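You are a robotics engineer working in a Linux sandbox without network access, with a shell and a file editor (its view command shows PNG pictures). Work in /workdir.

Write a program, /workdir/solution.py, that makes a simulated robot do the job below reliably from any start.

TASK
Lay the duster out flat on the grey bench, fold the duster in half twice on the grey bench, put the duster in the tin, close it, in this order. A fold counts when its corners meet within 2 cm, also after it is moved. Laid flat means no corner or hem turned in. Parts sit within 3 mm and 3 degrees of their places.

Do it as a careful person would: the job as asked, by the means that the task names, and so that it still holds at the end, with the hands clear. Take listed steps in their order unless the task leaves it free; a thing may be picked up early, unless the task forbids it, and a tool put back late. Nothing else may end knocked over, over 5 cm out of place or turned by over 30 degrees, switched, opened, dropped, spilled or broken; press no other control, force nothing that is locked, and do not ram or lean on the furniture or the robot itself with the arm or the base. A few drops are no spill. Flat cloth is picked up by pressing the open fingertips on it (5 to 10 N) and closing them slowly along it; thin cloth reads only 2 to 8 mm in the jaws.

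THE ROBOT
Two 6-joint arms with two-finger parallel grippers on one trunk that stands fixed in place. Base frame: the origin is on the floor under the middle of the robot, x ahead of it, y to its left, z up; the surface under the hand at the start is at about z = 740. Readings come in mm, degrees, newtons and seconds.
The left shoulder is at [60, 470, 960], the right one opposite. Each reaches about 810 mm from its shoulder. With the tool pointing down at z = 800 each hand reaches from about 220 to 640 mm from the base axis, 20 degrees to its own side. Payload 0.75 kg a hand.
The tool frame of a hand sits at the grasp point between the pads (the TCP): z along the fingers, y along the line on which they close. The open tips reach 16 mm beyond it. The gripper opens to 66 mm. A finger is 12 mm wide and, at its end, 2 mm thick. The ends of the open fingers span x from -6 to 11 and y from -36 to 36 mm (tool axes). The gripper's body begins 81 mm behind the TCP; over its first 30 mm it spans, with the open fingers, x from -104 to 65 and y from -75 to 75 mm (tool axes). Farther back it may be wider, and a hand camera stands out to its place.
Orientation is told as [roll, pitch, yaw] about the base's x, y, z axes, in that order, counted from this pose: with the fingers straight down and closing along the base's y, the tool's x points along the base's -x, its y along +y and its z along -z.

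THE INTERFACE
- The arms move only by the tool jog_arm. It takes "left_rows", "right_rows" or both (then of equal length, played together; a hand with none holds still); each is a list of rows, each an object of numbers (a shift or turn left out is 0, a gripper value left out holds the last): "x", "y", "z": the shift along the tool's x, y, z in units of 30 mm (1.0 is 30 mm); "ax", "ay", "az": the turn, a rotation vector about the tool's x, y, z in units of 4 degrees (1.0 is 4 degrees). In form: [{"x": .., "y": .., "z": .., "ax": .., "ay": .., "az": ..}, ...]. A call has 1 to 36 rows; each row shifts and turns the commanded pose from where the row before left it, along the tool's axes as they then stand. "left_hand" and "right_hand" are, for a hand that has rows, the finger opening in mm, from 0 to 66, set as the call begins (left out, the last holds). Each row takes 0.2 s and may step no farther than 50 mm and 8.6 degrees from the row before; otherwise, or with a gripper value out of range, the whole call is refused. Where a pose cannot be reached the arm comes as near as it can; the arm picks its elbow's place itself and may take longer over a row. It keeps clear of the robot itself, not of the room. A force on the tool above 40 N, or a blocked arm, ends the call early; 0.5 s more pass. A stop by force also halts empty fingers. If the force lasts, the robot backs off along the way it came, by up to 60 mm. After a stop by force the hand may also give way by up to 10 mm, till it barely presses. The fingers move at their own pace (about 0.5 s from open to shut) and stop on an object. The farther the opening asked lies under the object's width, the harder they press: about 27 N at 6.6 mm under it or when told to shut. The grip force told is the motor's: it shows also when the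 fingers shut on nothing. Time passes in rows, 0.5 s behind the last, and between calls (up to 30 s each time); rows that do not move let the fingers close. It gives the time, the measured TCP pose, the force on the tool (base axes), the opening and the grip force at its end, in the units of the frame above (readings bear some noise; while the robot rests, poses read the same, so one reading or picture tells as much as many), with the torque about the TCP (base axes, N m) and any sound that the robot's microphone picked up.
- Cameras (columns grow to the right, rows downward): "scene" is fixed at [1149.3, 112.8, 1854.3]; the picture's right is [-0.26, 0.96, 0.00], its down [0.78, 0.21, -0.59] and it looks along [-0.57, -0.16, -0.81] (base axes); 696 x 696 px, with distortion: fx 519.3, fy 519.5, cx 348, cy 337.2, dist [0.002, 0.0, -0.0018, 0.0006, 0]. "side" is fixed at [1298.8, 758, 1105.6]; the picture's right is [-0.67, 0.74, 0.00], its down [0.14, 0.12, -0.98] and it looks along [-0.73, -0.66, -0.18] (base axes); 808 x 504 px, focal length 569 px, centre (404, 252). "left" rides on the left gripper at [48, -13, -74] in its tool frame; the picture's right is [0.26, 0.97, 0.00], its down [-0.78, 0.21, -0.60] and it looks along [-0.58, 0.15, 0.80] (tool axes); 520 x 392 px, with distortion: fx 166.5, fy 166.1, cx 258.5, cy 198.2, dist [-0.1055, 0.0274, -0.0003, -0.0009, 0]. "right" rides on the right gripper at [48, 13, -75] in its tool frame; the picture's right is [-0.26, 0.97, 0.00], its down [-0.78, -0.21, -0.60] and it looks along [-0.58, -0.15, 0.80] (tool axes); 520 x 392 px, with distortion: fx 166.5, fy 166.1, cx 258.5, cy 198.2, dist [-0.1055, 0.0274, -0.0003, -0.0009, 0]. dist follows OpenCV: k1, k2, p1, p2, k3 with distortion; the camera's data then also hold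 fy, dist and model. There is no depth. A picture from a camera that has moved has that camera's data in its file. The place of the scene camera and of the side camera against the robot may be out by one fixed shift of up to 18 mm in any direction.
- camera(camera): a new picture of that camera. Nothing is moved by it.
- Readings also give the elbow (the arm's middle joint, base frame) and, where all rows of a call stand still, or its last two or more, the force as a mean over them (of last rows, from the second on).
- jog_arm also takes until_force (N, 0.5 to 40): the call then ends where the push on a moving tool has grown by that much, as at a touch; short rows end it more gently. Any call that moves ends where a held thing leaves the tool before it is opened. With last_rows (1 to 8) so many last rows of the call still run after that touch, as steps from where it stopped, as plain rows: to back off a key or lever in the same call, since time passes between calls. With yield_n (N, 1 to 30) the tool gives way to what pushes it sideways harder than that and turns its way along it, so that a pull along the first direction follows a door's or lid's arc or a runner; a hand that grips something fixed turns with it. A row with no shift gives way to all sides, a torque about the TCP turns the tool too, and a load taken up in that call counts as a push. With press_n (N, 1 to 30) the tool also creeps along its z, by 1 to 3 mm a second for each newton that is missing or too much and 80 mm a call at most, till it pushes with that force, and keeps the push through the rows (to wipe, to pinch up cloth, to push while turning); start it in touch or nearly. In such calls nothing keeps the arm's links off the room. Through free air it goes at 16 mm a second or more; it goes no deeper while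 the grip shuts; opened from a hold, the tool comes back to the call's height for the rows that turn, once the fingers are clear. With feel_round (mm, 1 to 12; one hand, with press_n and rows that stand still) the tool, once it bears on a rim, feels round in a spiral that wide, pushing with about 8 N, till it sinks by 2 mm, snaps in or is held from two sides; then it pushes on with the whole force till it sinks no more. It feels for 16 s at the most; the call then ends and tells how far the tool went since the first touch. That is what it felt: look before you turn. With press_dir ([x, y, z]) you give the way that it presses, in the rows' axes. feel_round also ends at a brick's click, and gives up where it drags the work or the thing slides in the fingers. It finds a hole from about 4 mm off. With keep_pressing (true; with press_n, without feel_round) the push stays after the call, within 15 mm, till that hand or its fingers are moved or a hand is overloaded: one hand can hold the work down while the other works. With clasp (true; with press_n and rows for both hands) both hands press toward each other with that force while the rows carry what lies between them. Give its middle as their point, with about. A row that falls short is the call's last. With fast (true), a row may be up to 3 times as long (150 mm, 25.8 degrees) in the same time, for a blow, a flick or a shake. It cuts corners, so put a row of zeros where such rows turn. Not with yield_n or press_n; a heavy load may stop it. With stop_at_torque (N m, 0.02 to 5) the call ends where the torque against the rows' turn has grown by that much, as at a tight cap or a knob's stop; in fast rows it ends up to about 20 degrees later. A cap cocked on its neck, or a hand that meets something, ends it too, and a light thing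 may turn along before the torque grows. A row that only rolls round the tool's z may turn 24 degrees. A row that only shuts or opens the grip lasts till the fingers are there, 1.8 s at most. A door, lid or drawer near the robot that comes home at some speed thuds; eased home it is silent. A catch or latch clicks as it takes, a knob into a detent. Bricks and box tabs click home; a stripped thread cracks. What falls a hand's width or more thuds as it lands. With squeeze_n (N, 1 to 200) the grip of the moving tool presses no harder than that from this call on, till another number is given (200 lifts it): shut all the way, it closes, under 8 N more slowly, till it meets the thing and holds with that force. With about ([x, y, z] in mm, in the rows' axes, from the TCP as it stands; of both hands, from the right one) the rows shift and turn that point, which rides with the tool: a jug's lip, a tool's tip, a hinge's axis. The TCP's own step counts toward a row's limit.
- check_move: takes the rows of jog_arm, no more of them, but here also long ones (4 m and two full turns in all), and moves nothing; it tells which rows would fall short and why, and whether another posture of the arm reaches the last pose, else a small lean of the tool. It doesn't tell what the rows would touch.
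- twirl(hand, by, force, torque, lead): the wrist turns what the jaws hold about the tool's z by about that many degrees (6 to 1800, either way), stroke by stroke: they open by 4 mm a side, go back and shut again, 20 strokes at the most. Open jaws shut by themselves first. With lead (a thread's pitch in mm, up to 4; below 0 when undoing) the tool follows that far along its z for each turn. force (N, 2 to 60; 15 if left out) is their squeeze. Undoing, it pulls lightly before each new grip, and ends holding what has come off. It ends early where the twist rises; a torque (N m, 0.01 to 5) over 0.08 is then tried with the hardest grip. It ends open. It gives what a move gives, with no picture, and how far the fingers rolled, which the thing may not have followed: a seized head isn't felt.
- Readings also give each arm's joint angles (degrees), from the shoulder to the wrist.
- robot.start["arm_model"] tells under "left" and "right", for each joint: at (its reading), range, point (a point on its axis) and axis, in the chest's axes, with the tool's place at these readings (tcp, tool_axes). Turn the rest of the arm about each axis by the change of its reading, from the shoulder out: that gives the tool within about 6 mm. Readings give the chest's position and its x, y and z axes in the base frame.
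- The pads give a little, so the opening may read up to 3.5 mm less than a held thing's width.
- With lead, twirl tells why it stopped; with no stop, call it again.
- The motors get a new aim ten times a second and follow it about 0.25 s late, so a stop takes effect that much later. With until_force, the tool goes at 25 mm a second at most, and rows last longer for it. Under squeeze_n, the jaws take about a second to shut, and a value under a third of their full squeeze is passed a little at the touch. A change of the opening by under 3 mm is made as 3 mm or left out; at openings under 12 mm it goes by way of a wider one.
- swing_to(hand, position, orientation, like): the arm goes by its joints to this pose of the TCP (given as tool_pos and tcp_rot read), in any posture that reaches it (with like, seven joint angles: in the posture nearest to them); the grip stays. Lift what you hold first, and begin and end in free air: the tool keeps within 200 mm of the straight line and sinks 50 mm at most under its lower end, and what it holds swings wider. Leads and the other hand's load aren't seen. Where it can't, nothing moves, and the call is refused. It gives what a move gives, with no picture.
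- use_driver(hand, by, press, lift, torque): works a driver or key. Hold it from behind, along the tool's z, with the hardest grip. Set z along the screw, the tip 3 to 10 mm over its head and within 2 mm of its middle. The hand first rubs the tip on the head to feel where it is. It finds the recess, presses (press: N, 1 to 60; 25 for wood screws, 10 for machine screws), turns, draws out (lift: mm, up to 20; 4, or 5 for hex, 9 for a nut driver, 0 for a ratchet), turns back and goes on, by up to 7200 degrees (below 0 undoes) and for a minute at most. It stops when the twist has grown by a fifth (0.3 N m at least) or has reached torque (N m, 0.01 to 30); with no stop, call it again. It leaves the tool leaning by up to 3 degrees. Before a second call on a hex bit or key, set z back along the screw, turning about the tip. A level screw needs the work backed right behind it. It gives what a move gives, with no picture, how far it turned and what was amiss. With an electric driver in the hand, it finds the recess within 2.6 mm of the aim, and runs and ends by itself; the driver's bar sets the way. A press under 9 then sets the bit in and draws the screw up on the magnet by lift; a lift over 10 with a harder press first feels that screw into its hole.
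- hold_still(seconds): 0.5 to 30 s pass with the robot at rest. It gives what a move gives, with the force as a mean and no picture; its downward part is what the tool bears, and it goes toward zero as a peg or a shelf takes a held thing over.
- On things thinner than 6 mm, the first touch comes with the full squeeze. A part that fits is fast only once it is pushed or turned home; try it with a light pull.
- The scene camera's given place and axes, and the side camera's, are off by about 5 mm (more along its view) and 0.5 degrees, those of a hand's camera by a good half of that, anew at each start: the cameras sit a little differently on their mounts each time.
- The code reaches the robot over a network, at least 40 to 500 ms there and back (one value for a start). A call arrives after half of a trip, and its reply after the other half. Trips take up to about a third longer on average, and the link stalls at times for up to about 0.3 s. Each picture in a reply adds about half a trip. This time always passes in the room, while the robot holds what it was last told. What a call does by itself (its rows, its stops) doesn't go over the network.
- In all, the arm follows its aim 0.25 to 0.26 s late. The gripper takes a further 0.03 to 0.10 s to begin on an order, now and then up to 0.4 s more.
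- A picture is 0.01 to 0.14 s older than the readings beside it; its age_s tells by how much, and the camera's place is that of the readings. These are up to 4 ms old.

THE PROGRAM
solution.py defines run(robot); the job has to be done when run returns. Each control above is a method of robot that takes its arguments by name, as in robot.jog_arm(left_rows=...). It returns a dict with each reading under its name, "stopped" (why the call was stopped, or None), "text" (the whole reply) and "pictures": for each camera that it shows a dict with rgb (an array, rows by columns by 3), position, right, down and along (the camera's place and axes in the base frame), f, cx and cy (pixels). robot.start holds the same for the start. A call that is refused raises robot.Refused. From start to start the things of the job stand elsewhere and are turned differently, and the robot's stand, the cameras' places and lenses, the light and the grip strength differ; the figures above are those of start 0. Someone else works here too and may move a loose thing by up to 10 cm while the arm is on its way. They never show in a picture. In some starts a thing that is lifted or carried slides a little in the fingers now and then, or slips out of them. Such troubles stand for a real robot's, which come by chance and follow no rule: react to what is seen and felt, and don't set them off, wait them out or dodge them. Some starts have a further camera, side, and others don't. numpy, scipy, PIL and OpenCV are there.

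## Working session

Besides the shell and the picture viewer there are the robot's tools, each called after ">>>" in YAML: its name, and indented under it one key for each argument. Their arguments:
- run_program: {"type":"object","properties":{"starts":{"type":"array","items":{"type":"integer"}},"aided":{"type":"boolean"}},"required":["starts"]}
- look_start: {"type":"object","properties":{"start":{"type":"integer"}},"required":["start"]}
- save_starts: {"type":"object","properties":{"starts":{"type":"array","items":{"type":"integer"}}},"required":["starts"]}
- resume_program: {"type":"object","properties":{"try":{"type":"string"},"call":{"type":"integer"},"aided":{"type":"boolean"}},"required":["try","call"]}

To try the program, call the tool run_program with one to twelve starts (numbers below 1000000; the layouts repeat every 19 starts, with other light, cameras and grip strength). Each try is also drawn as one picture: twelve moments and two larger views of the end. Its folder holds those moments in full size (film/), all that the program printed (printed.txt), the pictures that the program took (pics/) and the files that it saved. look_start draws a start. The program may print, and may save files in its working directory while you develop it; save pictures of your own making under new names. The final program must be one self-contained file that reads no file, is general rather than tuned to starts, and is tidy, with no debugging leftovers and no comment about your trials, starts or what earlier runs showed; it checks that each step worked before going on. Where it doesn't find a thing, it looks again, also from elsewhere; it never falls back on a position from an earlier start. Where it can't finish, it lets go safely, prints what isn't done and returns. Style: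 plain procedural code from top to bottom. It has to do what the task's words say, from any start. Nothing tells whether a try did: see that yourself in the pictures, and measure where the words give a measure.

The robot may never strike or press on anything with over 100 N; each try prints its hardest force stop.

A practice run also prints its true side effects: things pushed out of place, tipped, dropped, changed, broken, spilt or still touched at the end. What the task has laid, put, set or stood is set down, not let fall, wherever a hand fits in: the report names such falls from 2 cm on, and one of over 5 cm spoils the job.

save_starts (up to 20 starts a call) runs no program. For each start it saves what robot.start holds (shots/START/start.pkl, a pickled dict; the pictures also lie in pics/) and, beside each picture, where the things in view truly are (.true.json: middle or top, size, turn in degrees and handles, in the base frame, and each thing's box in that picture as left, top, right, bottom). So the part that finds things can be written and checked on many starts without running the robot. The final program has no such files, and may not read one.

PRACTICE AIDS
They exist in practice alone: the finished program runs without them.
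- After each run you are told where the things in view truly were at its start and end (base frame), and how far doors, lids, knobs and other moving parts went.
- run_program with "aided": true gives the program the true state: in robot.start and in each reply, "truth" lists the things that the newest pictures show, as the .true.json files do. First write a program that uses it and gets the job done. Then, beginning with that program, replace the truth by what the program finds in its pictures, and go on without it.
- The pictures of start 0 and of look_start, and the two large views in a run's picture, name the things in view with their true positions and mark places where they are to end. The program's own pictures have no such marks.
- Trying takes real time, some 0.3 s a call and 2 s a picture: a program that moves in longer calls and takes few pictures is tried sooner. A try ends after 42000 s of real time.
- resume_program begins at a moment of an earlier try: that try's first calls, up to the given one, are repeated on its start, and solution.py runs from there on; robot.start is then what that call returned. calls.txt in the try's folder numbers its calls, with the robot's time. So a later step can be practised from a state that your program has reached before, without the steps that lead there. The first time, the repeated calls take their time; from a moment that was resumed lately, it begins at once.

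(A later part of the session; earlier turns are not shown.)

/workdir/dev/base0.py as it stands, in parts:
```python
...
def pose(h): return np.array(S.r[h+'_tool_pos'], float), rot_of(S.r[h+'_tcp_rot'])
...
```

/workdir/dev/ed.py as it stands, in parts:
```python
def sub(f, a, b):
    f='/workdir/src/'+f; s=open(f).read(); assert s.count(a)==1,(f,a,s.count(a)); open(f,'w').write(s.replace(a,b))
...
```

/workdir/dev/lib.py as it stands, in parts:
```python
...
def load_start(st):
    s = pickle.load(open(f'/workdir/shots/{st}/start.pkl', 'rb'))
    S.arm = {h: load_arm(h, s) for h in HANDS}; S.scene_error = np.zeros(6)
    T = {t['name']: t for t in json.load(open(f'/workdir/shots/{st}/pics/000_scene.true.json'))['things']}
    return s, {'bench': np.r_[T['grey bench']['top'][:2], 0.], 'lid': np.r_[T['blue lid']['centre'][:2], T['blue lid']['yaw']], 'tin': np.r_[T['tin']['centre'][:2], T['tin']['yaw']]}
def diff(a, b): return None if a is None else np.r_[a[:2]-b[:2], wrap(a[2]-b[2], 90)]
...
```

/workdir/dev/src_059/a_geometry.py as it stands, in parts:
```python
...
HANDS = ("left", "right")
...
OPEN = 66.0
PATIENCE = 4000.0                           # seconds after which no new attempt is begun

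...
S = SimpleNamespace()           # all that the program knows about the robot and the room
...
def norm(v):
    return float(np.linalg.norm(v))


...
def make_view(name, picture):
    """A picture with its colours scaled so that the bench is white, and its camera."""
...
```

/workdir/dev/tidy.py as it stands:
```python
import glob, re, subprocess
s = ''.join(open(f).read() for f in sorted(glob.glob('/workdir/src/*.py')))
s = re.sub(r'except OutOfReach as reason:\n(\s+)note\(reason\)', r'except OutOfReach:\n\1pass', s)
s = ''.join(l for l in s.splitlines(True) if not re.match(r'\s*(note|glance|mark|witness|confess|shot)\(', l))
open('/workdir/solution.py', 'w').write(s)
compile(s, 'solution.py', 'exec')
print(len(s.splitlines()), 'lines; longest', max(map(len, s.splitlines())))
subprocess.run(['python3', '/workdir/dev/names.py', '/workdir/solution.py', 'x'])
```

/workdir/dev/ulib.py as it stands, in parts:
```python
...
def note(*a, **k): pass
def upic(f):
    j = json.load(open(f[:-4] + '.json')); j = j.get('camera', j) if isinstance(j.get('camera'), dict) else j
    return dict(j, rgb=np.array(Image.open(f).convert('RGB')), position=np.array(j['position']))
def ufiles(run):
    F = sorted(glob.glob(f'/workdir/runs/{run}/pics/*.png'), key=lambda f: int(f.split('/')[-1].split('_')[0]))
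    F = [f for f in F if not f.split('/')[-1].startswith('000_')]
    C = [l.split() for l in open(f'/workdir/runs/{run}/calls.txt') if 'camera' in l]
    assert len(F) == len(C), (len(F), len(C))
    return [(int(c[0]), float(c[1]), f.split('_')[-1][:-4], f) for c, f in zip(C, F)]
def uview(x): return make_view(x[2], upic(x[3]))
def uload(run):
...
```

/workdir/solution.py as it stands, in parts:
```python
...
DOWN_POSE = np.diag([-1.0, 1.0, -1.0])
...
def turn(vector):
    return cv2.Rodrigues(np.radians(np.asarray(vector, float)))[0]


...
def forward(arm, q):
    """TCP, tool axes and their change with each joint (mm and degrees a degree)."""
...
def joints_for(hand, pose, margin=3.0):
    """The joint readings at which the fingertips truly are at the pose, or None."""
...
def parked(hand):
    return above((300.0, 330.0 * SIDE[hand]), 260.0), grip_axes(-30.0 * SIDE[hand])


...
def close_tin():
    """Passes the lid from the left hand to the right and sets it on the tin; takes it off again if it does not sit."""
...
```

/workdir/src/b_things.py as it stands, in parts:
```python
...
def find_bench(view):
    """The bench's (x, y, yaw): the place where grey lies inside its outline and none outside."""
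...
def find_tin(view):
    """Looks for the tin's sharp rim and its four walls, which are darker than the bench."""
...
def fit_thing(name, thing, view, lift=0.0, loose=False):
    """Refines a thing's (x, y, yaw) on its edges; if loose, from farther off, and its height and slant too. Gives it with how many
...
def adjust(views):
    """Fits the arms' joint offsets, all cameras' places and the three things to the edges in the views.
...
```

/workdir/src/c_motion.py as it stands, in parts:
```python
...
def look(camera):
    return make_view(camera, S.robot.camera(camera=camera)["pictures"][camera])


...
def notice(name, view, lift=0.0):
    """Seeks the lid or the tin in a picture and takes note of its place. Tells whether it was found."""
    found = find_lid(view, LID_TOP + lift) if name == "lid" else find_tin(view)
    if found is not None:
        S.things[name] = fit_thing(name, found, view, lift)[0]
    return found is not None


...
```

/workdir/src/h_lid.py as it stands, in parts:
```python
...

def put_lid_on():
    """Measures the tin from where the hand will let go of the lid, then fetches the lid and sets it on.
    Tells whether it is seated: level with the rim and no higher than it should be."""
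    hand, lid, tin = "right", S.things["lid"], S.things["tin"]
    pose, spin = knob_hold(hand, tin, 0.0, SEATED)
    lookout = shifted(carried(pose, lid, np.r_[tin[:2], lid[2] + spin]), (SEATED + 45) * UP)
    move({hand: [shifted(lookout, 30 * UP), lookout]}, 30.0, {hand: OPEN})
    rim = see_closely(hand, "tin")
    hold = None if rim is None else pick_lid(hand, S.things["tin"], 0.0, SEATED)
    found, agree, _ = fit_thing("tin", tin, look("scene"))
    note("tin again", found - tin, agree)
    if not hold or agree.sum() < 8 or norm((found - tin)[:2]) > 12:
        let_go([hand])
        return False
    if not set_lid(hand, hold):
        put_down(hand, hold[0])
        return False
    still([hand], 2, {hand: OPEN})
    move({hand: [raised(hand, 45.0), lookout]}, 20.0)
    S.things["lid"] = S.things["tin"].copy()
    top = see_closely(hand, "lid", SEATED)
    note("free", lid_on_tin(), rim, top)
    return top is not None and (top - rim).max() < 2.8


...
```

View /workdir/pics/m.png

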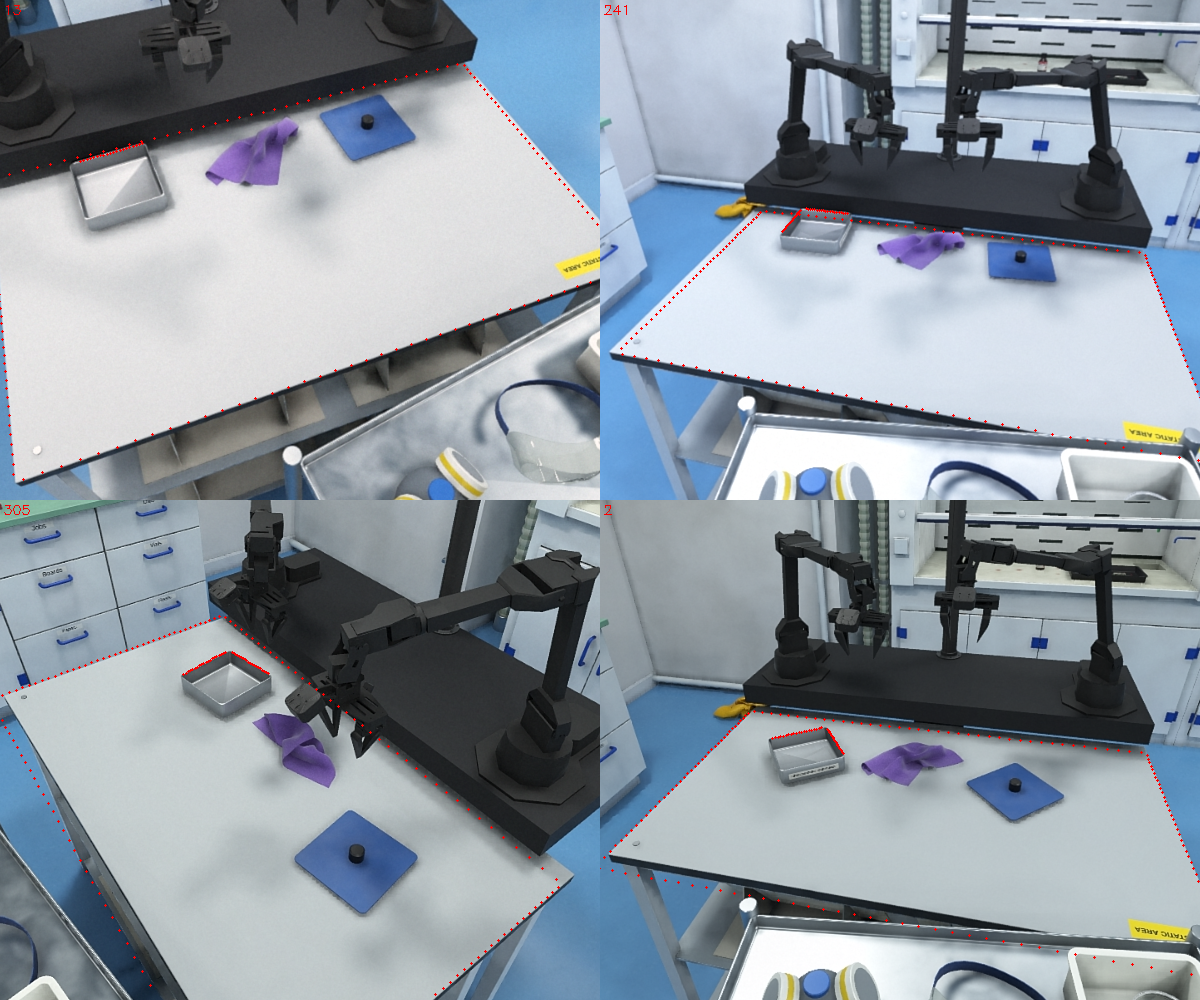

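```bash
cd /workdir; cat > /tmp/e.py <<'EOF'
exec(open('/workdir/dev/ed.py').read())
sub('h_lid.py', '''    found, agree, _ = fit_thing("tin", tin, look("scene"))
    note("tin again", found - tin, agree)
    if not hold or agree.sum() < 8 or norm((found - tin)[:2]) > 12:
''', '''    if not hold or has_left(tin, look("scene")):
''')
sub('h_lid.py', '''def put_lid_on():''', '''def has_left(tin, view):
    """Whether the picture shows the tin elsewhere, and not at this place."""
    found = find_tin(view)
    return found is not None and norm((found - tin)[:2]) > 18 and fit_thing("tin", tin, view)[1].min() < 8


def put_lid_on():''')
EOF
python3 /tmp/e.py
cat > dev/t96.py <<'EOF'
# calibration from a bench guess that is far off
exec(open('/workdir/dev/ulib.py').read())
for run in sys.argv[2:]:
    F=ufiles(run); st=run.split('start')[1]
    for dx in eval(sys.argv[1]):
        s,T=load_start(st)
        views=[uview(F[0])]+[make_view(h,s['pictures'][h]) for h in HANDS]
        S.things={'bench':find_bench(views[0])}; b0=S.things['bench'].copy()
        if dx: S.things['bench'][0]=T['bench'][0]+dx
        hands=[x for x in F if x[2]!='scene'][:12]; scenes=[x for x in F if x[0]<hands[0][0]]
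        for name in ('lid','tin'): any(notice(name,uview(x)) for x in scenes[::-1])
        a=adjust(views+[uview(x) for x in hands])
        print(run,'rear',round(T['bench'][0]-342),'guess',dx or diff(b0,T['bench'])[0].round(),{k:round(v,2) for k,v in a.items()},*[f"{n}{diff(S.things[n],T[n])}" for n in T],'scene',S.scene_error,flush=True)
EOF
(python3 dev/t96.py "(0,58)" 059_start24{1..6} > /tmp/a1.txt 2>&1 &) ; python3 dev/t96.py "(0,58)" 059_start24{7..9} 059_start25{0..2} > /tmp/a2.txt 2>&1; sleep 6; cat /tmp/a1.txt /tmp/a2.txt
```

```text
059_start241 rear 138 guess -12.0 {'scene': 1.0, 'left': 0.99, 'right': 1.0} bench[-4.9 -3.8 -0.6] lid[-5.8 -3.  -0.9] tin[-11.3   0.4  -0.4] scene [ -8.3 -12.8  -3.8   0.4  -0.6  -0.9]
059_start241 rear 138 guess 58 {'scene': 1.0, 'left': 1.0, 'right': 1.0} bench[-4.9 -3.8 -0.7] lid[-5.3 -2.8 -0.9] tin[-11.4   0.4  -0.4] scene [ -8.2 -13.4  -3.7   0.4  -0.6  -1. ]
059_start242 rear 188 guess 2.0 {'scene': 0.99, 'left': 0.99, 'right': 1.0} bench[-2.6 -3.  -0.2] lid[ 0.5 -4.3  0.1] tin[-2.5  1.2  0. ] scene [ -0.8 -12.8 -12.2  -0.1   0.   -0.1]
059_start242 rear 188 guess 58 {'scene': 0.99, 'left': 0.99, 'right': 1.0} bench[-2.6 -3.  -0.2] lid[ 0.6 -4.3  0.1] tin[-2.5  1.2  0. ] scene [ -0.8 -12.8 -12.2  -0.1   0.   -0.1]
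059_start243 rear 138 guess 28.0 {'scene': 0.99, 'left': 1.0, 'right': 0.99} bench[ 5.3 -0.7 -0.1] lid[ 0.7 -2.6  0.2] tin[0.1 0.4 0.2] scene [-23.4  -4.2  -2.4  -0.4  -0.   -0.6]
059_start243 rear 138 guess 58 {'scene': 0.99, 'left': 1.0, 'right': 0.99} bench[ 5.3 -0.7 -0.1] lid[ 0.7 -2.6  0.2] tin[0.1 0.4 0.2] scene [-23.4  -4.2  -2.4  -0.4  -0.   -0.6]
059_start244 rear 138 guess 16.0 {'scene': 0.99, 'left': 0.98, 'right': 0.99} bench[ 2.9 -0.2 -0.3] lid[-1.5 -3.5 -0.3] tin[-2.8  2.1 -0.3] scene [-6.7 -8.3 -2.4 -0.1  0.1 -0.4]
059_start244 rear 138 guess 58 {'scene': 0.99, 'left': 0.98, 'right': 0.99} bench[ 3.  -0.2 -0.3] lid[-1.4 -3.5 -0.3] tin[-2.7  2.1 -0.3] scene [-6.7 -8.2 -2.4 -0.1  0.1 -0.4]
059_start245 rear 238 guess -20.0 {'scene': 0.9, 'left': 1.0, 'right': 0.99} bench[-1.4 -2.1 -0.3] lid[ 1.  -2.9 -0.5] tin[ 1.2  0.7 -0.4] scene [-15.7  -8.1 -16.8   0.4  -0.8  -0.5]
059_start245 rear 238 guess 58 {'scene': 0.99, 'left': 1.0, 'right': 0.99} bench[-1.5 -3.5 -0.3] lid[ 1.2 -3.1 -0.6] tin[ 0.7 -0.1 -0.4] scene [-12.9   1.9 -21.5   0.2  -0.6  -0.4]
059_start246 rear 138 guess 12.0 {'scene': 0.99, 'left': 1.0, 'right': 0.99} bench[3.8 0.7 0.1] lid[-0.8 -2.3  0.2] tin[1.4 3.  0.5] scene [-12.7  -0.5  -4.5   0.   -0.2  -0.2]
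059_start246 rear 138 guess 58 {'scene': 0.99, 'left': 1.0, 'right': 0.99} bench[3.9 0.7 0.1] lid[-0.8 -2.3  0.2] tin[1.5 3.  0.5] scene [-12.6  -0.6  -4.5   0.   -0.2  -0.2]
059_start247 rear 188 guess -14.0 {'scene': 0.92, 'left': 0.99, 'right': 1.0} bench[-5.4 -5.9 -0.3] lid[-2.6 -8.1 -0.3] tin[-7.3 -1.7  0.5] scene [-13.8  -6.4   3.5  -0.5  -0.7  -0.3]
059_start247 rear 188 guess 58 {'scene': 0.92, 'left': 0.99, 'right': 1.0} bench[-5.4 -5.9 -0.3] lid[-2.6 -8.  -0.3] tin[-7.2 -1.7  0.5] scene [-13.7  -6.4   3.5  -0.5  -0.7  -0.3]
059_start248 rear 138 guess 8.0 {'scene': 1.0, 'left': 1.0, 'right': 0.98} bench[ 7.9 -4.7  0.2] lid[ 3.1 -5.   0.5] tin[ 5.6 -1.   0.6] scene [ 5.8 12.9  5.3 -0.1  0.2  0. ]
059_start248 rear 138 guess 58 {'scene': 1.0, 'left': 1.0, 'right': 0.98} bench[ 7.9 -4.7  0.2] lid[ 3.1 -5.   0.5] tin[ 5.7 -1.   0.6] scene [ 5.9 12.9  5.4 -0.1  0.2  0. ]
059_start249 rear 138 guess 32.0 {'scene': 0.99, 'left': 0.99, 'right': 0.98} bench[-1.2 -2.6 -1.3] lid[-0.4 -4.1 -1.5] tin[-13.8   2.1  -0.9] scene [-25.3 -14.6   1.   -0.1   0.5  -1.7]
059_start249 rear 138 guess 58 {'scene': 0.99, 'left': 0.99, 'right': 0.98} bench[-1.1 -2.6 -1.3] lid[-0.4 -4.1 -1.5] tin[-13.8   2.1  -0.9] scene [-25.3 -14.6   1.   -0.1   0.5  -1.6]
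059_start250 rear 188 guess -2.0 {'scene': 0.98, 'left': 1.0, 'right': 1.0} bench[-11.4  -6.5  -1. ] lid[-4.8 -7.1 -1.1] tin[-13.9  -1.2  -1. ] scene [-24.5 -18.4  -8.7  -0.5  -0.5  -1.3]
059_start250 rear 188 guess 58 {'scene': 0.98, 'left': 1.0, 'right': 1.0} bench[-11.4  -6.4  -1. ] lid[-4.8 -7.1 -1.1] tin[-13.9  -1.1  -1. ] scene [-24.5 -18.4  -8.7  -0.5  -0.5  -1.3]
059_start251 rear 188 guess -14.0 {'scene': 0.9, 'left': 1.0, 'right': 1.0} bench[-7.2  6.3  0.6] lid[-8.7  4.   0.3] tin[-2.2  9.2  0.3] scene [-24.5  13.3   2.1  -0.4  -1.    0.5]
059_start251 rear 188 guess 58 {'scene': 0.9, 'left': 1.0, 'right': 1.0} bench[-7.2  6.3  0.6] lid[-8.6  4.1  0.3] tin[-2.2  9.2  0.3] scene [-24.4  13.4   2.1  -0.4  -1.    0.5]
059_start252 rear 238 guess -8.0 {'scene': 0.96, 'left': 1.0, 'right': 1.0} bench[-5.5 -4.1 -0.7] lid[-0.2 -7.9 -1.2] tin[-8.9  0.2 -1. ] scene [-31.3 -19.6   1.    0.   -0.7  -0.7]
059_start252 rear 238 guess 58 {'scene': 0.96, 'left': 1.0, 'right': 1.0} bench[-5.4 -4.1 -0.7] lid[-0.2 -7.9 -1.2] tin[-8.9  0.1 -1. ] scene [-31.3 -19.7   1.    0.   -0.7  -0.7]
```

```bash
cd /workdir; sed -i 's/^PATIENCE = 4000.0 /PATIENCE = 5000.0 /' src/a_geometry.py; python3 dev/tidy.py; diff dev/solution_059.py solution.py; cat > dev/t97.py <<'EOF'
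exec(open('/workdir/dev/ulib.py').read())
for run in sys.argv[1:]:
    F=uload(run); out=[]; tail=F[-(48 if '241' in run else 12):]; tin=None
    for x in tail:
        if x[2]!='scene': continue
        v=uview(x)
        if tin is not None: out.append((x[0],int(has_left(tin,v)),int(has_left(tin+[40,0,0],v)),int(has_left(tin+[0,-40,0],v))))
        if notice('tin',v): tin=S.things['tin'].copy()
    print(run,out)
EOF
(python3 dev/t97.py 059_start24{1..5} > /tmp/a1.txt 2>&1 &) ; python3 dev/t97.py 059_start24{6..9} 059_start25{0..2} > /tmp/a2.txt 2>&1; sleep 8; cat /tmp/a1.txt /tmp/a2.txt; sed -n 1,30p dev/smoke.py
```

```text
unused ['run']
1806 lines; longest 140
23c23
< PATIENCE = 4000.0                           # seconds after which no new attempt is begun
---
> PATIENCE = 5000.0                           # seconds after which no new attempt is begun
420,421c420,421
<     """Refines a thing's (x, y, yaw) on its edges; if loose, its height and slant too. Gives it with the number of
<     edge points that agree and with how much higher than told its four corners are."""
---
>     """Refines a thing's (x, y, yaw) on its edges; if loose, from farther off, and its height and slant too. Gives it with how many
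>     edge points agree on each pair of opposite sides and with how much higher than told its four corners are."""
424c424
<     for reach in (12, 12, 8, 5, 3, 2):
---
>     for reach in (12, 12, 8, 5, 3, 2) if loose else (3, 3, 2, 2):
431c431,433
<     return x[:3], int((abs(misses) < 1.2).sum()), x[3] + (square_corners(x, LID_HALF) - x[:2]) @ x[4:] / LID_HALF
---
>     good = points[abs(misses) < 1.2, :2] - x[:2]
>     agree = np.bincount(abs(good @ toward(x[2])) > abs(good @ toward(x[2] + 90)), minlength=2)
>     return x[:3], agree, x[3] + (square_corners(x, LID_HALF) - x[:2]) @ x[4:] / LID_HALF
642,644c644,646
< def see_closely(hand, name, lift=0.0):
<     """Refines the thing's place with the hand's camera. Gives how much higher than told its four corners are,
<     or None if it is not where it was thought to be."""
---
> def see_closely(hand, name, lift=0.0, least=4):
>     """Refines the thing's place with the hand's camera; either pair of its sides has to show at the least so many points.
>     Gives how much higher than told its four corners are, or None if it is not where it was thought to be."""
646c648
<     if agree < 22 or norm((thing - S.things[name])[:2]) > 20 or abs(heights).max() > 14:
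---
>     if agree.sum() < 22 or agree.min() < least or norm((thing - S.things[name])[:2]) > 20 or abs(heights).max() > 14:
1617c1619
<         if see_closely("right", "tin") is not None:
---
>         if see_closely("right", "tin", least=0) is not None:
1723a1726,1731
> def has_left(tin, view):
>     """Whether the picture shows the tin elsewhere, and not at this place."""
>     found = find_tin(view)
>     return found is not None and norm((found - tin)[:2]) > 18 and fit_thing("tin", tin, view)[1].min() < 8
> 
> 
1733,1735c1741
<     tin = S.things["tin"]
<     found, agree, _ = fit_thing("tin", tin, look("scene"))
<     if not hold or agree < 8 or norm((found - tin)[:2]) > 12:
---
>     if not hold or has_left(tin, look("scene")):
1743c1749
<     S.things["lid"] = tin.copy()
---
>     S.things["lid"] = S.things["tin"].copy()
059_start246 [(2507, 0, 1, 1), (2519, 0, 1, 1), (2520, 0, 1, 1), (2521, 0, 1, 1), (2531, 0, 1, 1)]
059_start247 [(1449, 0, 1, 1), (1461, 0, 1, 1), (1462, 0, 0, 1), (1463, 0, 1, 1), (1473, 0, 1, 1)]
059_start248 [(1424, 0, 1, 1), (1436, 0, 1, 1), (1437, 0, 1, 1), (1438, 0, 1, 1), (1448, 0, 1, 1)]
059_start249 [(274, 0, 1, 1), (287, 0, 1, 1), (288, 0, 1, 1), (289, 0, 1, 1), (299, 0, 1, 1)]
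059_start250 [(2305, 0, 0, 1), (2319, 0, 0, 1), (2320, 0, 0, 1), (2321, 0, 0, 1), (2331, 0, 0, 1)]
059_start251 [(496, 0, 1, 1), (502, 0, 1, 1), (506, 0, 1, 1), (507, 0, 1, 1), (515, 0, 1, 1)]
059_start252 [(1040, 0, 1, 1), (1052, 0, 1, 1), (1053, 0, 1, 1), (1054, 0, 1, 1), (1062, 0, 1, 1)]
# runs the whole program against a robot that follows its rows exactly and shows the pictures of an earlier try
exec(open('/workdir/dev/lib.py').read()); exec(open('/workdir/dev/hooks.py').read().replace('job = run','job=run'))
run_,n,what=sys.argv[1],int(sys.argv[2]),sys.argv[3]
log=load_run(run_); m=[e for e in log if e[0]=='mark' and e[1]<=n][-1]; use(m)
calls=[e for e in log if e[0]=='call' and e[1]>n]
class Fake:
    n=0; truth=m[4]; Refused=KeyError; start={}
    def __init__(s):
        s.pics={}; s.gap={h:66. for h in HANDS}; s.pose={h:forward(S.arm[h],S.arm[h].q)[:2] for h in HANDS}
        for e in calls:
            if e[2]=='camera': s.pics.setdefault(e[3]['camera'],[]).append(e)
    def camera(s,camera):
        L=s.pics[camera]; e=L.pop(0) if len(L)>1 else L[0]; return {'pictures':{camera:pic(e)[1]}}
    def jog_arm(s,**k):
        s.n+=1; r={'stopped':None,'time':float(s.n)}
        for h in HANDS:
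            p,a=s.pose[h]
            assert len(k.get(h+'_rows',[0]))in range(1,37)
            for row in k.get(h+'_rows',[]):
                d=np.array([row.get(c,0) for c in 'xyz'])*30; t=np.array([row.get(c,0) for c in('ax','ay','az')])*4
                f=3 if k.get('fast') else 1; assert norm(d)<=50*f and norm(t)<=8.6*f
                p,a=p+a@d,a@turn(t)
            s.pose[h]=p,a; s.gap[h]=max(k.get(h+'_hand',s.gap[h]),float(sys.argv[4]) if len(sys.argv)>4 else 2.4)
            r.update({h+'_tool_pos':p,h+'_tcp_rot':Rotation.from_matrix(a@DOWN_POSE.T).as_euler('xyz',degrees=True),h+'_finger_gap':s.gap[h],h+'_grip_force':9.0,h+'_wrist_force':[0,0,0],h+'_moment':[0.2,0.1,0],h+'_joint angles':[0]*7})
        if s.n>int(sys.argv[5]) if len(sys.argv)>5 else s.n>80: raise SystemExit('enough calls')
        return r
S.robot=Fake(); S.reply={'time':0.0}; t=time.time(); print(eval(what),S.robot.n,'calls',round(time.time()-t,1),'s')
```

```bash
cd /workdir; cat /tmp/a1.txt; cat > dev/t98.py <<'EOF'
# the tidy file's lid phase against a robot that follows its rows and shows an unaided try's pictures
exec(open('/workdir/dev/ulib.py').read())
exec(compile(open('/workdir/solution.py').read(),'solution.py','exec'))
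run_=sys.argv[1]; F=uload(run_); F=F[-int(sys.argv[2]):]
class Fake:
    def __init__(s):
        s.pose={h:forward(S.arm[h],S.arm[h].q)[:2] for h in HANDS}; s.gap={h:66. for h in HANDS}; s.n=0
    def camera(s,camera):
        x=F.pop(0); print('  look',camera,x[:3]); assert x[2]==camera
        return {'pictures':{camera:upic(x[3])}}
    def jog_arm(s,**k):
        s.n+=1; r={'stopped':None,'time':float(s.n)}
        for h in HANDS:
            p,a=s.pose[h]
            for row in k.get(h+'_rows',[]):
                p,a=p+a@np.array([row.get(c,0) for c in 'xyz'])*30,a@turn(np.array([row.get(c,0) for c in('ax','ay','az')])*4)
            s.pose[h]=p,a; s.gap[h]=max(k.get(h+'_hand',s.gap[h]),28.)
            r.update({h+'_tool_pos':p,h+'_tcp_rot':Rotation.from_matrix(a@DOWN_POSE.T).as_euler('xyz',degrees=True),h+'_finger_gap':s.gap[h],h+'_grip_force':9.0,h+'_wrist_force':[0,0,0],h+'_moment':[0,0,0],h+'_joint angles':[0]*7})
        return r
for h in HANDS:
    a=S.arm[h]; a.q=a.planned=joints_for(h,parked(h)); a.lead=np.zeros(6)
S.robot=Fake(); close_tin(); print(run_,'closed; pictures left',len(F))
EOF
for r in 242 244 246 250; do python3 dev/t98.py 059_start$r 7 2>&1 | tail -2; done
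```

```text
  look right (1731, 2865.0, 'right')
059_start242 closed; pictures left 0
  look right (355, 564.4, 'right')
059_start244 closed; pictures left 0
  look right (2541, 4153.2, 'right')
059_start246 closed; pictures left 0
  look right (2341, 3575.2, 'right')
059_start250 closed; pictures left 0
```

```bash
cd /workdir; while pgrep -f dev/t97.py >/dev/null; do sleep 2; done; cat /tmp/a1.txt; cp solution.py dev/solution_060.py; rm -rf dev/src_060; cp -r src dev/src_060; grep -n "note(\|mark(\|glance(\|open(\|truth" solution.py
```

```text
059_start241 [(215, 0, 1, 1), (223, 0, 1, 1), (235, 1, 1, 1), (236, 0, 1, 1), (248, 1, 1, 1), (249, 0, 1, 1), (250, 0, 1, 1), (253, 0, 1, 1), (257, 0, 1, 1), (258, 0, 1, 1), (264, 0, 1, 1), (268, 0, 1, 1), (269, 0, 1, 1), (278, 0, 1, 1), (290, 1, 0, 1), (291, 0, 1, 1), (303, 0, 1, 1), (304, 0, 1, 1), (305, 0, 1, 1), (313, 0, 1, 1), (317, 0, 1, 1), (318, 0, 1, 1), (321, 0, 1, 1), (325, 0, 1, 1), (326, 0, 1, 1), (329, 0, 1, 1), (333, 0, 1, 1), (334, 0, 1, 1), (337, 0, 1, 1)]
059_start242 [(1695, 0, 0, 1), (1709, 0, 0, 1), (1710, 0, 0, 1), (1711, 0, 0, 1), (1721, 0, 0, 1)]
059_start243 [(260, 0, 1, 1), (261, 0, 1, 1), (274, 0, 1, 1), (275, 0, 1, 1), (276, 0, 1, 1), (286, 0, 1, 1)]
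059_start244 [(321, 0, 1, 1), (322, 0, 1, 1), (334, 0, 1, 1), (335, 0, 1, 1), (336, 0, 1, 1), (345, 0, 1, 1)]
059_start245 [(336, 0, 1, 1), (348, 0, 1, 1), (349, 0, 1, 1), (350, 0, 1, 1), (360, 0, 1, 1)]
1225:def lies_open(outline, corners):
1236:    areas, gaining = [area_of(outline)], lies_open(outline, corners)
```

>>> run_program:
  starts: [253,254,255,256,257,258,259,260,261,262,263,264]

```text
start 253: the program ran to its end; ended at 1069 s after 694 calls; force stops 0; side effects: none; picture: runs/063_start253/film.png
truly, at the start (base frame, mm): duster middle [318.0, -52.0, 757.0], its own corners [[219.0, 22.0, 763.0], [317.0, -34.0, 741.0], [417.0, -150.0, 741.0], [406.0, -26.0, 741.0]], 33% lying open; grey bench top [530.0, -40.0, 740.0], turned -90.0 degrees; box top [470.0, -388.0, 744.0], turned -26.0 degrees; tin middle [470.0, -388.0, 762.0], turned -26.0 degrees; blue lid middle [432.0, 176.0, 757.0], turned -83.0 degrees
truly, at the end (base frame, mm): duster middle [464.0, -392.0, 747.0], its own corners [[543.0, -368.0, 746.0], [541.0, -373.0, 745.0], [541.0, -379.0, 745.0], [541.0, -370.0, 748.0]], 28% lying open; grey bench top [530.0, -40.0, 740.0], turned -90.0 degrees; box top [468.0, -389.0, 744.0], turned -26.0 degrees; tin middle [468.0, -389.0, 762.0], turned -26.0 degrees; blue lid middle [468.0, -389.0, 796.0], turned -116.0 degrees

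start 254: the program ran to its end; ended at 1097 s after 736 calls; force stops 0; side effects: none; picture: runs/063_start254/film.png
truly, at the start (base frame, mm): duster middle [361.0, -36.0, 752.0], its own corners [[300.0, 99.0, 741.0], [356.0, -4.0, 741.0], [433.0, -153.0, 741.0], [464.0, -67.0, 741.0]], 42% lying open; grey bench top [480.0, 10.0, 740.0], turned -90.0 degrees; box top [400.0, -286.0, 744.0], turned 97.0 degrees; tin middle [400.0, -286.0, 762.0], turned 97.0 degrees; blue lid middle [297.0, 244.0, 757.0], turned 171.0 degrees
truly, at the end (base frame, mm): duster middle [406.0, -291.0, 747.0], its own corners [[460.0, -235.0, 745.0], [458.0, -230.0, 750.0], [457.0, -225.0, 746.0], [457.0, -227.0, 745.0]], 28% lying open; grey bench top [480.0, 10.0, 740.0], turned -90.0 degrees; box top [400.0, -289.0, 744.0], turned 97.0 degrees; tin middle [400.0, -289.0, 762.0], turned 97.0 degrees; blue lid middle [401.0, -288.0, 796.0], turned -173.0 degrees

start 255: the program ran to its end; ended at 615 s after 404 calls; force stops 0; side effects: none; picture: runs/063_start255/film.png
truly, at the start (base frame, mm): duster middle [382.0, -6.0, 754.0], its own corners [[311.0, 94.0, 778.0], [377.0, 20.0, 741.0], [446.0, -96.0, 743.0], [494.0, -4.0, 741.0]], 41% lying open; grey bench top [530.0, 10.0, 740.0], turned -90.0 degrees; box top [366.0, -283.0, 744.0], turned 105.0 degrees; tin middle [366.0, -283.0, 762.0], turned 105.0 degrees; blue lid middle [415.0, 270.0, 757.0], turned 126.0 degrees
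truly, at the end (base frame, mm): duster middle [373.0, -283.0, 747.0], its own corners [[417.0, -215.0, 746.0], [415.0, -221.0, 745.0], [418.0, -216.0, 747.0], [416.0, -213.0, 747.0]], 28% lying open; grey bench top [530.0, 10.0, 740.0], turned -90.0 degrees; box top [367.0, -284.0, 744.0], turned 105.0 degrees; tin middle [367.0, -284.0, 762.0], turned 105.0 degrees; blue lid middle [368.0, -283.0, 796.0], turned -165.0 degrees

start 256: the program ran to its end; ended at 1073 s after 629 calls; force stops 0; side effects: none; picture: runs/063_start256/film.png
truly, at the start (base frame, mm): duster middle [421.0, -62.0, 752.0], its own corners [[322.0, 0.0, 743.0], [413.0, -58.0, 740.0], [526.0, -152.0, 741.0], [513.0, -21.0, 741.0]], 36% lying open; grey bench top [530.0, -40.0, 740.0], turned -90.0 degrees; box top [375.0, -369.0, 744.0], turned -90.0 degrees; tin middle [375.0, -369.0, 762.0], turned -90.0 degrees; blue lid middle [424.0, 225.0, 757.0], turned 33.0 degrees
truly, at the end (base frame, mm): duster middle [378.0, -384.0, 747.0], its own corners [[432.0, -321.0, 746.0], [437.0, -328.0, 746.0], [439.0, -341.0, 745.0], [430.0, -324.0, 748.0]], 28% lying open; grey bench top [530.0, -40.0, 740.0], turned -90.0 degrees; box top [374.0, -370.0, 744.0], turned -90.0 degrees; tin middle [374.0, -370.0, 762.0], turned -90.0 degrees; blue lid middle [376.0, -369.0, 796.0], turned 91.0 degrees

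start 257: the program ran to its end; ended at 602 s after 312 calls; force stops 0; side effects: none; picture: runs/063_start257/film.png
truly, at the start (base frame, mm): duster middle [424.0, -12.0, 754.0], its own corners [[335.0, 52.0, 742.0], [423.0, 8.0, 741.0], [515.0, -77.0, 742.0], [535.0, 8.0, 743.0]], 38% lying open; grey bench top [530.0, -40.0, 740.0], turned -90.0 degrees; box top [398.0, -328.0, 744.0], turned -101.0 degrees; tin middle [398.0, -328.0, 762.0], turned -101.0 degrees; blue lid middle [511.0, 324.0, 757.0], turned 135.0 degrees
truly, at the end (base frame, mm): duster middle [401.0, -318.0, 747.0], its own corners [[466.0, -276.0, 749.0], [468.0, -274.0, 748.0], [470.0, -279.0, 745.0], [468.0, -276.0, 755.0]], 28% lying open; grey bench top [530.0, -40.0, 740.0], turned -90.0 degrees; box top [398.0, -331.0, 744.0], turned -101.0 degrees; tin middle [398.0, -331.0, 762.0], turned -101.0 degrees; blue lid middle [399.0, -331.0, 796.0], turned 169.0 degrees

start 258: the program ran to its end; ended at 806 s after 471 calls; force stops 0; side effects: none; picture: runs/063_start258/film.png
truly, at the start (base frame, mm): duster middle [369.0, 59.0, 755.0], its own corners [[266.0, 112.0, 746.0], [358.0, 67.0, 741.0], [473.0, -27.0, 741.0], [452.0, 119.0, 741.0]], 38% lying open; grey bench top [530.0, 60.0, 740.0], turned -90.0 degrees; box top [408.0, -233.0, 744.0], turned -91.0 degrees; tin middle [408.0, -233.0, 762.0], turned -91.0 degrees; blue lid middle [515.0, 325.0, 757.0], turned 143.0 degrees
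truly, at the end (base frame, mm): duster middle [412.0, -237.0, 747.0], its own corners [[474.0, -186.0, 747.0], [473.0, -181.0, 746.0], [472.0, -182.0, 745.0], [474.0, -191.0, 745.0]], 28% lying open; grey bench top [530.0, 60.0, 740.0], turned -90.0 degrees; box top [408.0, -235.0, 744.0], turned -91.0 degrees; tin middle [408.0, -235.0, 762.0], turned -91.0 degrees; blue lid middle [407.0, -234.0, 796.0], turned 180.0 degrees

start 259: the program ran to its end; ended at 417 s after 231 calls; force stops 0; side effects: none; picture: runs/063_start259/film.png
truly, at the start (base frame, mm): duster middle [359.0, -128.0, 753.0], its own corners [[325.0, 12.0, 746.0], [345.0, -99.0, 741.0], [438.0, -227.0, 741.0], [462.0, -115.0, 742.0]], 43% lying open; grey bench top [480.0, -90.0, 740.0], turned -90.0 degrees; box top [406.0, -460.0, 744.0], turned -22.0 degrees; tin middle [406.0, -460.0, 762.0], turned -22.0 degrees; blue lid middle [486.0, 170.0, 757.0], turned 112.0 degrees
truly, at the end (base frame, mm): duster middle [405.0, -472.0, 747.0], its own corners [[479.0, -440.0, 747.0], [481.0, -438.0, 746.0], [479.0, -438.0, 745.0], [478.0, -446.0, 745.0]], 28% lying open; grey bench top [480.0, -90.0, 740.0], turned -90.0 degrees; box top [405.0, -463.0, 744.0], turned -21.0 degrees; tin middle [405.0, -463.0, 762.0], turned -21.0 degrees; blue lid middle [406.0, -464.0, 796.0], turned 69.0 degrees

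start 260: the program ran to its end; ended at 779 s after 494 calls; force stops 0; side effects: none; picture: runs/063_start260/film.png
truly, at the start (base frame, mm): duster middle [273.0, -1.0, 755.0], its own corners [[196.0, 92.0, 754.0], [280.0, 30.0, 741.0], [334.0, -120.0, 741.0], [377.0, 8.0, 741.0]], 39% lying open; grey bench top [480.0, 10.0, 740.0], turned -90.0 degrees; box top [281.0, -322.0, 744.0], turned -177.0 degrees; tin middle [281.0, -322.0, 762.0], turned -177.0 degrees; blue lid middle [281.0, 265.0, 757.0], turned -85.0 degrees
truly, at the end (base frame, mm): duster middle [282.0, -325.0, 747.0], its own corners [[340.0, -271.0, 745.0], [334.0, -265.0, 751.0], [335.0, -261.0, 750.0], [334.0, -264.0, 745.0]], 29% lying open; grey bench top [480.0, 10.0, 740.0], turned -90.0 degrees; tin middle [281.0, -323.0, 762.0], turned -177.0 degrees; blue lid middle [280.0, -322.0, 796.0], turned -86.0 degrees

start 261: the program ran to its end; ended at 1367 s after 924 calls; force stops 1, the hardest at 40 N; side effects: none; picture: runs/063_start261/film.png
truly, at the start (base frame, mm): duster middle [443.0, -80.0, 755.0], its own corners [[370.0, 3.0, 751.0], [437.0, -61.0, 741.0], [536.0, -161.0, 741.0], [539.0, -86.0, 741.0]], 32% lying open; grey bench top [530.0, -40.0, 740.0], turned -90.0 degrees; box top [475.0, -399.0, 744.0], turned -165.0 degrees; tin middle [475.0, -399.0, 762.0], turned -165.0 degrees; blue lid middle [503.0, 196.0, 757.0], turned -12.0 degrees
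truly, at the end (base frame, mm): duster middle [474.0, -403.0, 747.0], its own corners [[518.0, -344.0, 745.0], [512.0, -336.0, 745.0], [522.0, -334.0, 745.0], [520.0, -337.0, 746.0]], 28% lying open; grey bench top [530.0, -40.0, 740.0], turned -90.0 degrees; tin middle [475.0, -399.0, 762.0], turned -165.0 degrees; blue lid middle [476.0, -400.0, 796.0], turned 15.0 degrees

start 262: the program ran to its end; ended at 783 s after 515 calls; force stops 0; side effects: none; picture: runs/063_start262/film.png
truly, at the start (base frame, mm): duster middle [343.0, -30.0, 754.0], its own corners [[306.0, 108.0, 741.0], [319.0, -13.0, 741.0], [423.0, -111.0, 741.0], [438.0, -21.0, 741.0]], 38% lying open; grey bench top [480.0, 10.0, 740.0], turned -90.0 degrees; box top [433.0, -280.0, 744.0], turned 96.0 degrees; tin middle [433.0, -280.0, 762.0], turned 96.0 degrees; blue lid middle [342.0, 263.0, 757.0], turned -39.0 degrees
truly, at the end (base frame, mm): duster middle [441.0, -291.0, 747.0], its own corners [[494.0, -230.0, 747.0], [493.0, -228.0, 746.0], [493.0, -228.0, 745.0], [493.0, -235.0, 745.0]], 29% lying open; grey bench top [480.0, 10.0, 740.0], turned -90.0 degrees; box top [434.0, -283.0, 744.0], turned 96.0 degrees; tin middle [434.0, -283.0, 762.0], turned 96.0 degrees; blue lid middle [435.0, -282.0, 796.0], turned 6.0 degrees

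start 263: the program ran to its end; ended at 543 s after 334 calls; force stops 0; side effects: none; picture: runs/063_start263/film.png
truly, at the start (base frame, mm): duster middle [359.0, -78.0, 753.0], its own corners [[325.0, 62.0, 746.0], [345.0, -49.0, 741.0], [438.0, -177.0, 741.0], [462.0, -65.0, 741.0]], 43% lying open; grey bench top [480.0, -40.0, 740.0], turned -90.0 degrees; box top [391.0, -371.0, 744.0], turned 133.0 degrees; tin middle [391.0, -371.0, 762.0], turned 133.0 degrees; blue lid middle [297.0, 186.0, 757.0], turned -141.0 degrees
truly, at the end (base frame, mm): duster middle [397.0, -377.0, 747.0], its own corners [[402.0, -295.0, 747.0], [400.0, -294.0, 747.0], [399.0, -297.0, 746.0], [401.0, -299.0, 745.0]], 29% lying open; grey bench top [480.0, -40.0, 740.0], turned -90.0 degrees; box top [393.0, -373.0, 744.0], turned 133.0 degrees; tin middle [393.0, -373.0, 762.0], turned 133.0 degrees; blue lid middle [394.0, -372.0, 796.0], turned -137.0 degrees

start 264: the program ran to its end; ended at 3201 s after 2108 calls; force stops 0; side effects: none; picture: runs/063_start264/film.png
truly, at the start (base frame, mm): duster middle [425.0, 25.0, 755.0], its own corners [[331.0, 83.0, 743.0], [420.0, 42.0, 741.0], [519.0, -79.0, 741.0], [515.0, 62.0, 741.0]], 35% lying open; grey bench top [580.0, 60.0, 740.0], turned -90.0 degrees; box top [430.0, -285.0, 744.0], turned 156.0 degrees; tin middle [430.0, -285.0, 762.0], turned 156.0 degrees; blue lid middle [524.0, 327.0, 757.0], turned -71.0 degrees
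truly, at the end (base frame, mm): duster middle [429.0, -288.0, 747.0], its own corners [[506.0, -264.0, 751.0], [507.0, -259.0, 746.0], [507.0, -263.0, 746.0], [503.0, -266.0, 745.0]], 28% lying open; grey bench top [580.0, 60.0, 740.0], turned -90.0 degrees; box top [430.0, -288.0, 744.0], turned 156.0 degrees; tin middle [430.0, -288.0, 762.0], turned 156.0 degrees; blue lid middle [432.0, -287.0, 796.0], turned -114.0 degrees
```

```bash
cd /workdir; cmp solution.py dev/solution_060.py && cmp solution.py runs/063_start253/solution.py && echo "solution.py = tested file"; for d in runs/063_*; do echo "$d: $(wc -c < $d/printed.txt) $(cat $d/printed.txt | head -3)"; done; grep -n -i "stop\|force" runs/063_start261/calls.txt | head; cat dev/t90.py; cat dev/t86.py
python3 - <<'EOF'
import numpy as np, itertools
C={253:[[543,-368,746],[541,-373,745],[541,-379,745],[541,-370,748]],254:[[460,-235,745],[458,-230,750],[457,-225,746],[457,-227,745]],255:[[417,-215,746],[415,-221,745],[418,-216,747],[416,-213,747]],256:[[432,-321,746],[437,-328,746],[439,-341,745],[430,-324,748]],257:[[466,-276,749],[468,-274,748],[470,-279,745],[468,-276,755]],258:[[474,-186,747],[473,-181,746],[472,-182,745],[474,-191,745]],259:[[479,-440,747],[481,-438,746],[479,-438,745],[478,-446,745]],260:[[340,-271,745],[334,-265,751],[335,-261,750],[334,-264,745]],261:[[518,-344,745],[512,-336,745],[522,-334,745],[520,-337,746]],262:[[494,-230,747],[493,-228,746],[493,-228,745],[493,-235,745]],263:[[402,-295,747],[400,-294,747],[399,-297,746],[401,-299,745]],264:[[506,-264,751],[507,-259,746],[507,-263,746],[503,-266,745]]}
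for k,c in C.items():
    c=np.array(c,float); print(k,'neighbours',[round(float(np.linalg.norm(c[i]-c[(i+1)%4])),1) for i in range(4)],'all',round(max(np.linalg.norm(a-b) for a,b in itertools.combinations(c,2)),1))
EOF
```

```text
solution.py = tested file
runs/063_start253: 0 
runs/063_start254: 0 
runs/063_start255: 0 
runs/063_start256: 0 
runs/063_start257: 0 
runs/063_start258: 0 
runs/063_start259: 0 
runs/063_start260: 0 
runs/063_start261: 0 
runs/063_start262: 0 
runs/063_start263: 0 
runs/063_start264: 0 
# for each try: the last flat state, the strip from the hand camera, the packet on the bench and in the tin
exec(open('/workdir/dev/ulib.py').read())
L=[]; W=250
for run in sys.argv[1:]:
    F=uload(run); R=pickle.load(open(f'/tmp/out_{run}.pkl','rb'))
    sc=[(i,x,o,)+box_round(o) for i,(x,o) in enumerate(R) if i>14 and o is not None and x[2]=='scene']
    flat=[e for e in sc if is_sized(e[3],DUSTER,DUSTER,13) and e[4]<13][-1]
    pk=[e for e in sc if e[0]>flat[0] and is_sized(e[3],HALF,HALF,14.) and R[e[0]+1][0][2]=='left'][0]
    st=[e for e in sc if flat[0]<e[0]<pk[0]][-1]
    def pv(x,mid,t,span=300,h=1.5): return label(u8(plan_view(uview(x),mid-span/2,mid+span/2-.1,h,span/W)),t)
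    tips=tips_of(flat[2]); sides=np.linalg.norm(tips-np.roll(tips,1,0),axis=1)
    v=uview(R[st[0]+1][0]); sb=see_box(v,st[3])
    v2=uview(R[pk[0]+1][0]); o=footprint(v2,pk[3][:2]-200,pk[3][:2]+200,3.0)[0]; s2=np.array(cv2.minAreaRect(o.astype(np.float32))[1])
    print(run[-3:],'flat',flat[1][:2],flat[3][3:],f'stray {flat[4]:.0f}','sides',sides.round(),'| strip',sb[3:],'| packet',s2,f'{area_of(o)/s2.prod():.2f}')
    L+=[pv(flat[1],flat[3][:2],f'{run[-3:]} flat'),pv(R[st[0]+1][0],sb[:2],'strip (hand)'),pv(R[pk[0]+1][0],pk[3][:2],'packet (hand)',200,3.0)]
sheet(L,6)
exec(open('/workdir/dev/ulib.py').read())
for run in sys.argv[1:]:
    F=uload(run); R=[]
    for x in F:
        if x[2]!='scene': R.append((x,None)); continue
        v=uview(x); o=footprint(v,*bench_limits(-30.))[0]
        R.append((x,o))
    pickle.dump(R,open(f'/tmp/out_{run}.pkl','wb'))
253 neighbours [5.5, 6.0, 9.5, 3.5] all 11.2
254 neighbours [7.3, 6.5, 2.2, 8.5] all 10.5
255 neighbours [6.4, 6.2, 3.6, 2.4] all 8.3
256 neighbours [8.6, 13.2, 19.5, 4.1] all 21.2
257 neighbours [3.0, 6.2, 10.6, 6.3] all 10.6
258 neighbours [5.2, 1.7, 9.2, 5.4] all 10.1
259 neighbours [3.0, 2.2, 8.1, 6.4] all 8.6
260 neighbours [10.4, 4.2, 5.9, 9.2] all 12.2
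261 neighbours [10.0, 10.2, 3.7, 7.3] all 10.8
262 neighbours [2.4, 1.0, 7.0, 5.5] all 7.1
263 neighbours [2.2, 3.3, 3.0, 4.6] all 5.5
264 neighbours [7.1, 4.0, 5.1, 7.0] all 8.1
```

>>> save_starts:
  starts: [253,254,255,256,257,258,259,260,261,262,263,264]

```text
shots/253: start.pkl, pics/000_scene.true.json, pics/000_right.true.json, pics/000_left.true.json, pics/000_side.true.json
shots/254: start.pkl, pics/000_scene.true.json, pics/000_right.true.json, pics/000_left.true.json, pics/000_side.true.json
shots/255: start.pkl, pics/000_scene.true.json, pics/000_right.true.json, pics/000_left.true.json, pics/000_side.true.json
shots/256: start.pkl, pics/000_scene.true.json, pics/000_right.true.json, pics/000_left.true.json, pics/000_side.true.json
shots/257: start.pkl, pics/000_scene.true.json, pics/000_right.true.json, pics/000_left.true.json, pics/000_side.true.json
shots/258: start.pkl, pics/000_scene.true.json, pics/000_right.true.json, pics/000_left.true.json, pics/000_side.true.json
shots/259: start.pkl, pics/000_scene.true.json, pics/000_right.true.json, pics/000_left.true.json, pics/000_side.true.json
shots/260: start.pkl, pics/000_scene.true.json, pics/000_right.true.json, pics/000_left.true.json, pics/000_side.true.json
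shots/261: start.pkl, pics/000_scene.true.json, pics/000_right.true.json, pics/000_left.true.json, pics/000_side.true.json
shots/262: start.pkl, pics/000_scene.true.json, pics/000_right.true.json, pics/000_left.true.json, pics/000_side.true.json
shots/263: start.pkl, pics/000_scene.true.json, pics/000_right.true.json, pics/000_left.true.json, pics/000_side.true.json
shots/264: start.pkl, pics/000_scene.true.json, pics/000_right.true.json, pics/000_left.true.json, pics/000_side.true.json
```

```bash
cd /workdir; (python3 dev/t86.py 063_start2{53,54,55,56,57,58,59,60} > /tmp/a1.txt 2>&1 &) ; python3 dev/t86.py 063_start2{61,62,63,64} > /tmp/a2.txt 2>&1; while pgrep -f dev/t86.py >/dev/null; do sleep 2; done; cut -c1-130 /tmp/a1.txt /tmp/a2.txt; python3 dev/t90.py 063_start2{53..64}
```

```text
063_start253 {'scene': 0.9864253393665159, 'left': 0.9872408293460925, 'right': 0.9901800327332242} {'bench': array([528.5, -48.6,
063_start254 {'scene': 0.9953703703703703, 'left': 1.0, 'right': 0.9933920704845814} {'bench': array([485. ,   6.3,  -0.3]), 'lid'
063_start255 {'scene': 0.9209486166007905, 'left': 0.996969696969697, 'right': 0.9848197343453511} {'bench': array([523.2,   9.8, 
063_start256 {'scene': 0.9903381642512077, 'left': 0.9954198473282443, 'right': 0.9963833634719711} {'bench': array([526.1, -42.4,
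063_start257 {'scene': 0.8555555555555555, 'left': 0.9915254237288136, 'right': 0.9938775510204082} {'bench': array([525.2, -39.9,
063_start258 {'scene': 0.972, 'left': 0.9954954954954955, 'right': 0.9943820224719101} {'bench': array([525.5,  57.4,  -0.2]), 'li
063_start259 {'scene': 0.9764150943396226, 'left': 0.9876543209876543, 'right': 0.9893162393162394} {'bench': array([483.7, -98.8,
063_start260 {'scene': 1.0, 'left': 0.9982668977469671, 'right': 1.0} {'bench': array([477.7,  11.1,  -0.4]), 'lid': array([277.6,
063_start261 {'scene': 0.9842931937172775, 'left': 0.9775086505190311, 'right': 0.9927536231884058} {'bench': array([531.3, -38.7,
063_start262 {'scene': 0.9939393939393939, 'left': 0.9897810218978103, 'right': 0.99812734082397} {'bench': array([483.9,   7.2,  
063_start263 {'scene': 0.9902912621359223, 'left': 0.9911347517730497, 'right': 0.9978308026030369} {'bench': array([483.8, -40.8,
063_start264 {'scene': 0.9094827586206896, 'left': 0.9967637540453075, 'right': 0.9963436928702011} {'bench': array([575.8,  48.8,
253 flat (529, 810.3) [238.3 243.2] stray 5 sides [238. 233. 241. 234.] | strip [121.4 244.6] | packet [127.2 123. ] 0.96
254 flat (584, 853.4) [240.9 241.8] stray 4 sides [239. 242. 236. 238.] | strip [120.6 241. ] | packet [124.  126.1] 0.96
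255 flat (249, 382.2) [235.  240.4] stray 10 sides [246. 238. 239. 242.] | strip [115.3 241.1] | packet [124.3 125.7] 0.96
Traceback (most recent call last):
  File "/workdir/dev/t90.py", line 8, in <module>
    pk=[e for e in sc if e[0]>flat[0] and is_sized(e[3],HALF,HALF,14.) and R[e[0]+1][0][2]=='left'][0]
       ~~~~~~~~~~~~~~~~~~~~~~~~~~~~~~~~~~~~~~~~~~~~~~~~~~~~~~~~~~~~~~~~~~~~~~~~~~~~~~~~~~~~~~~~~~~~^^^
IndexError: list index out of range
```

View /workdir/pics/m.png

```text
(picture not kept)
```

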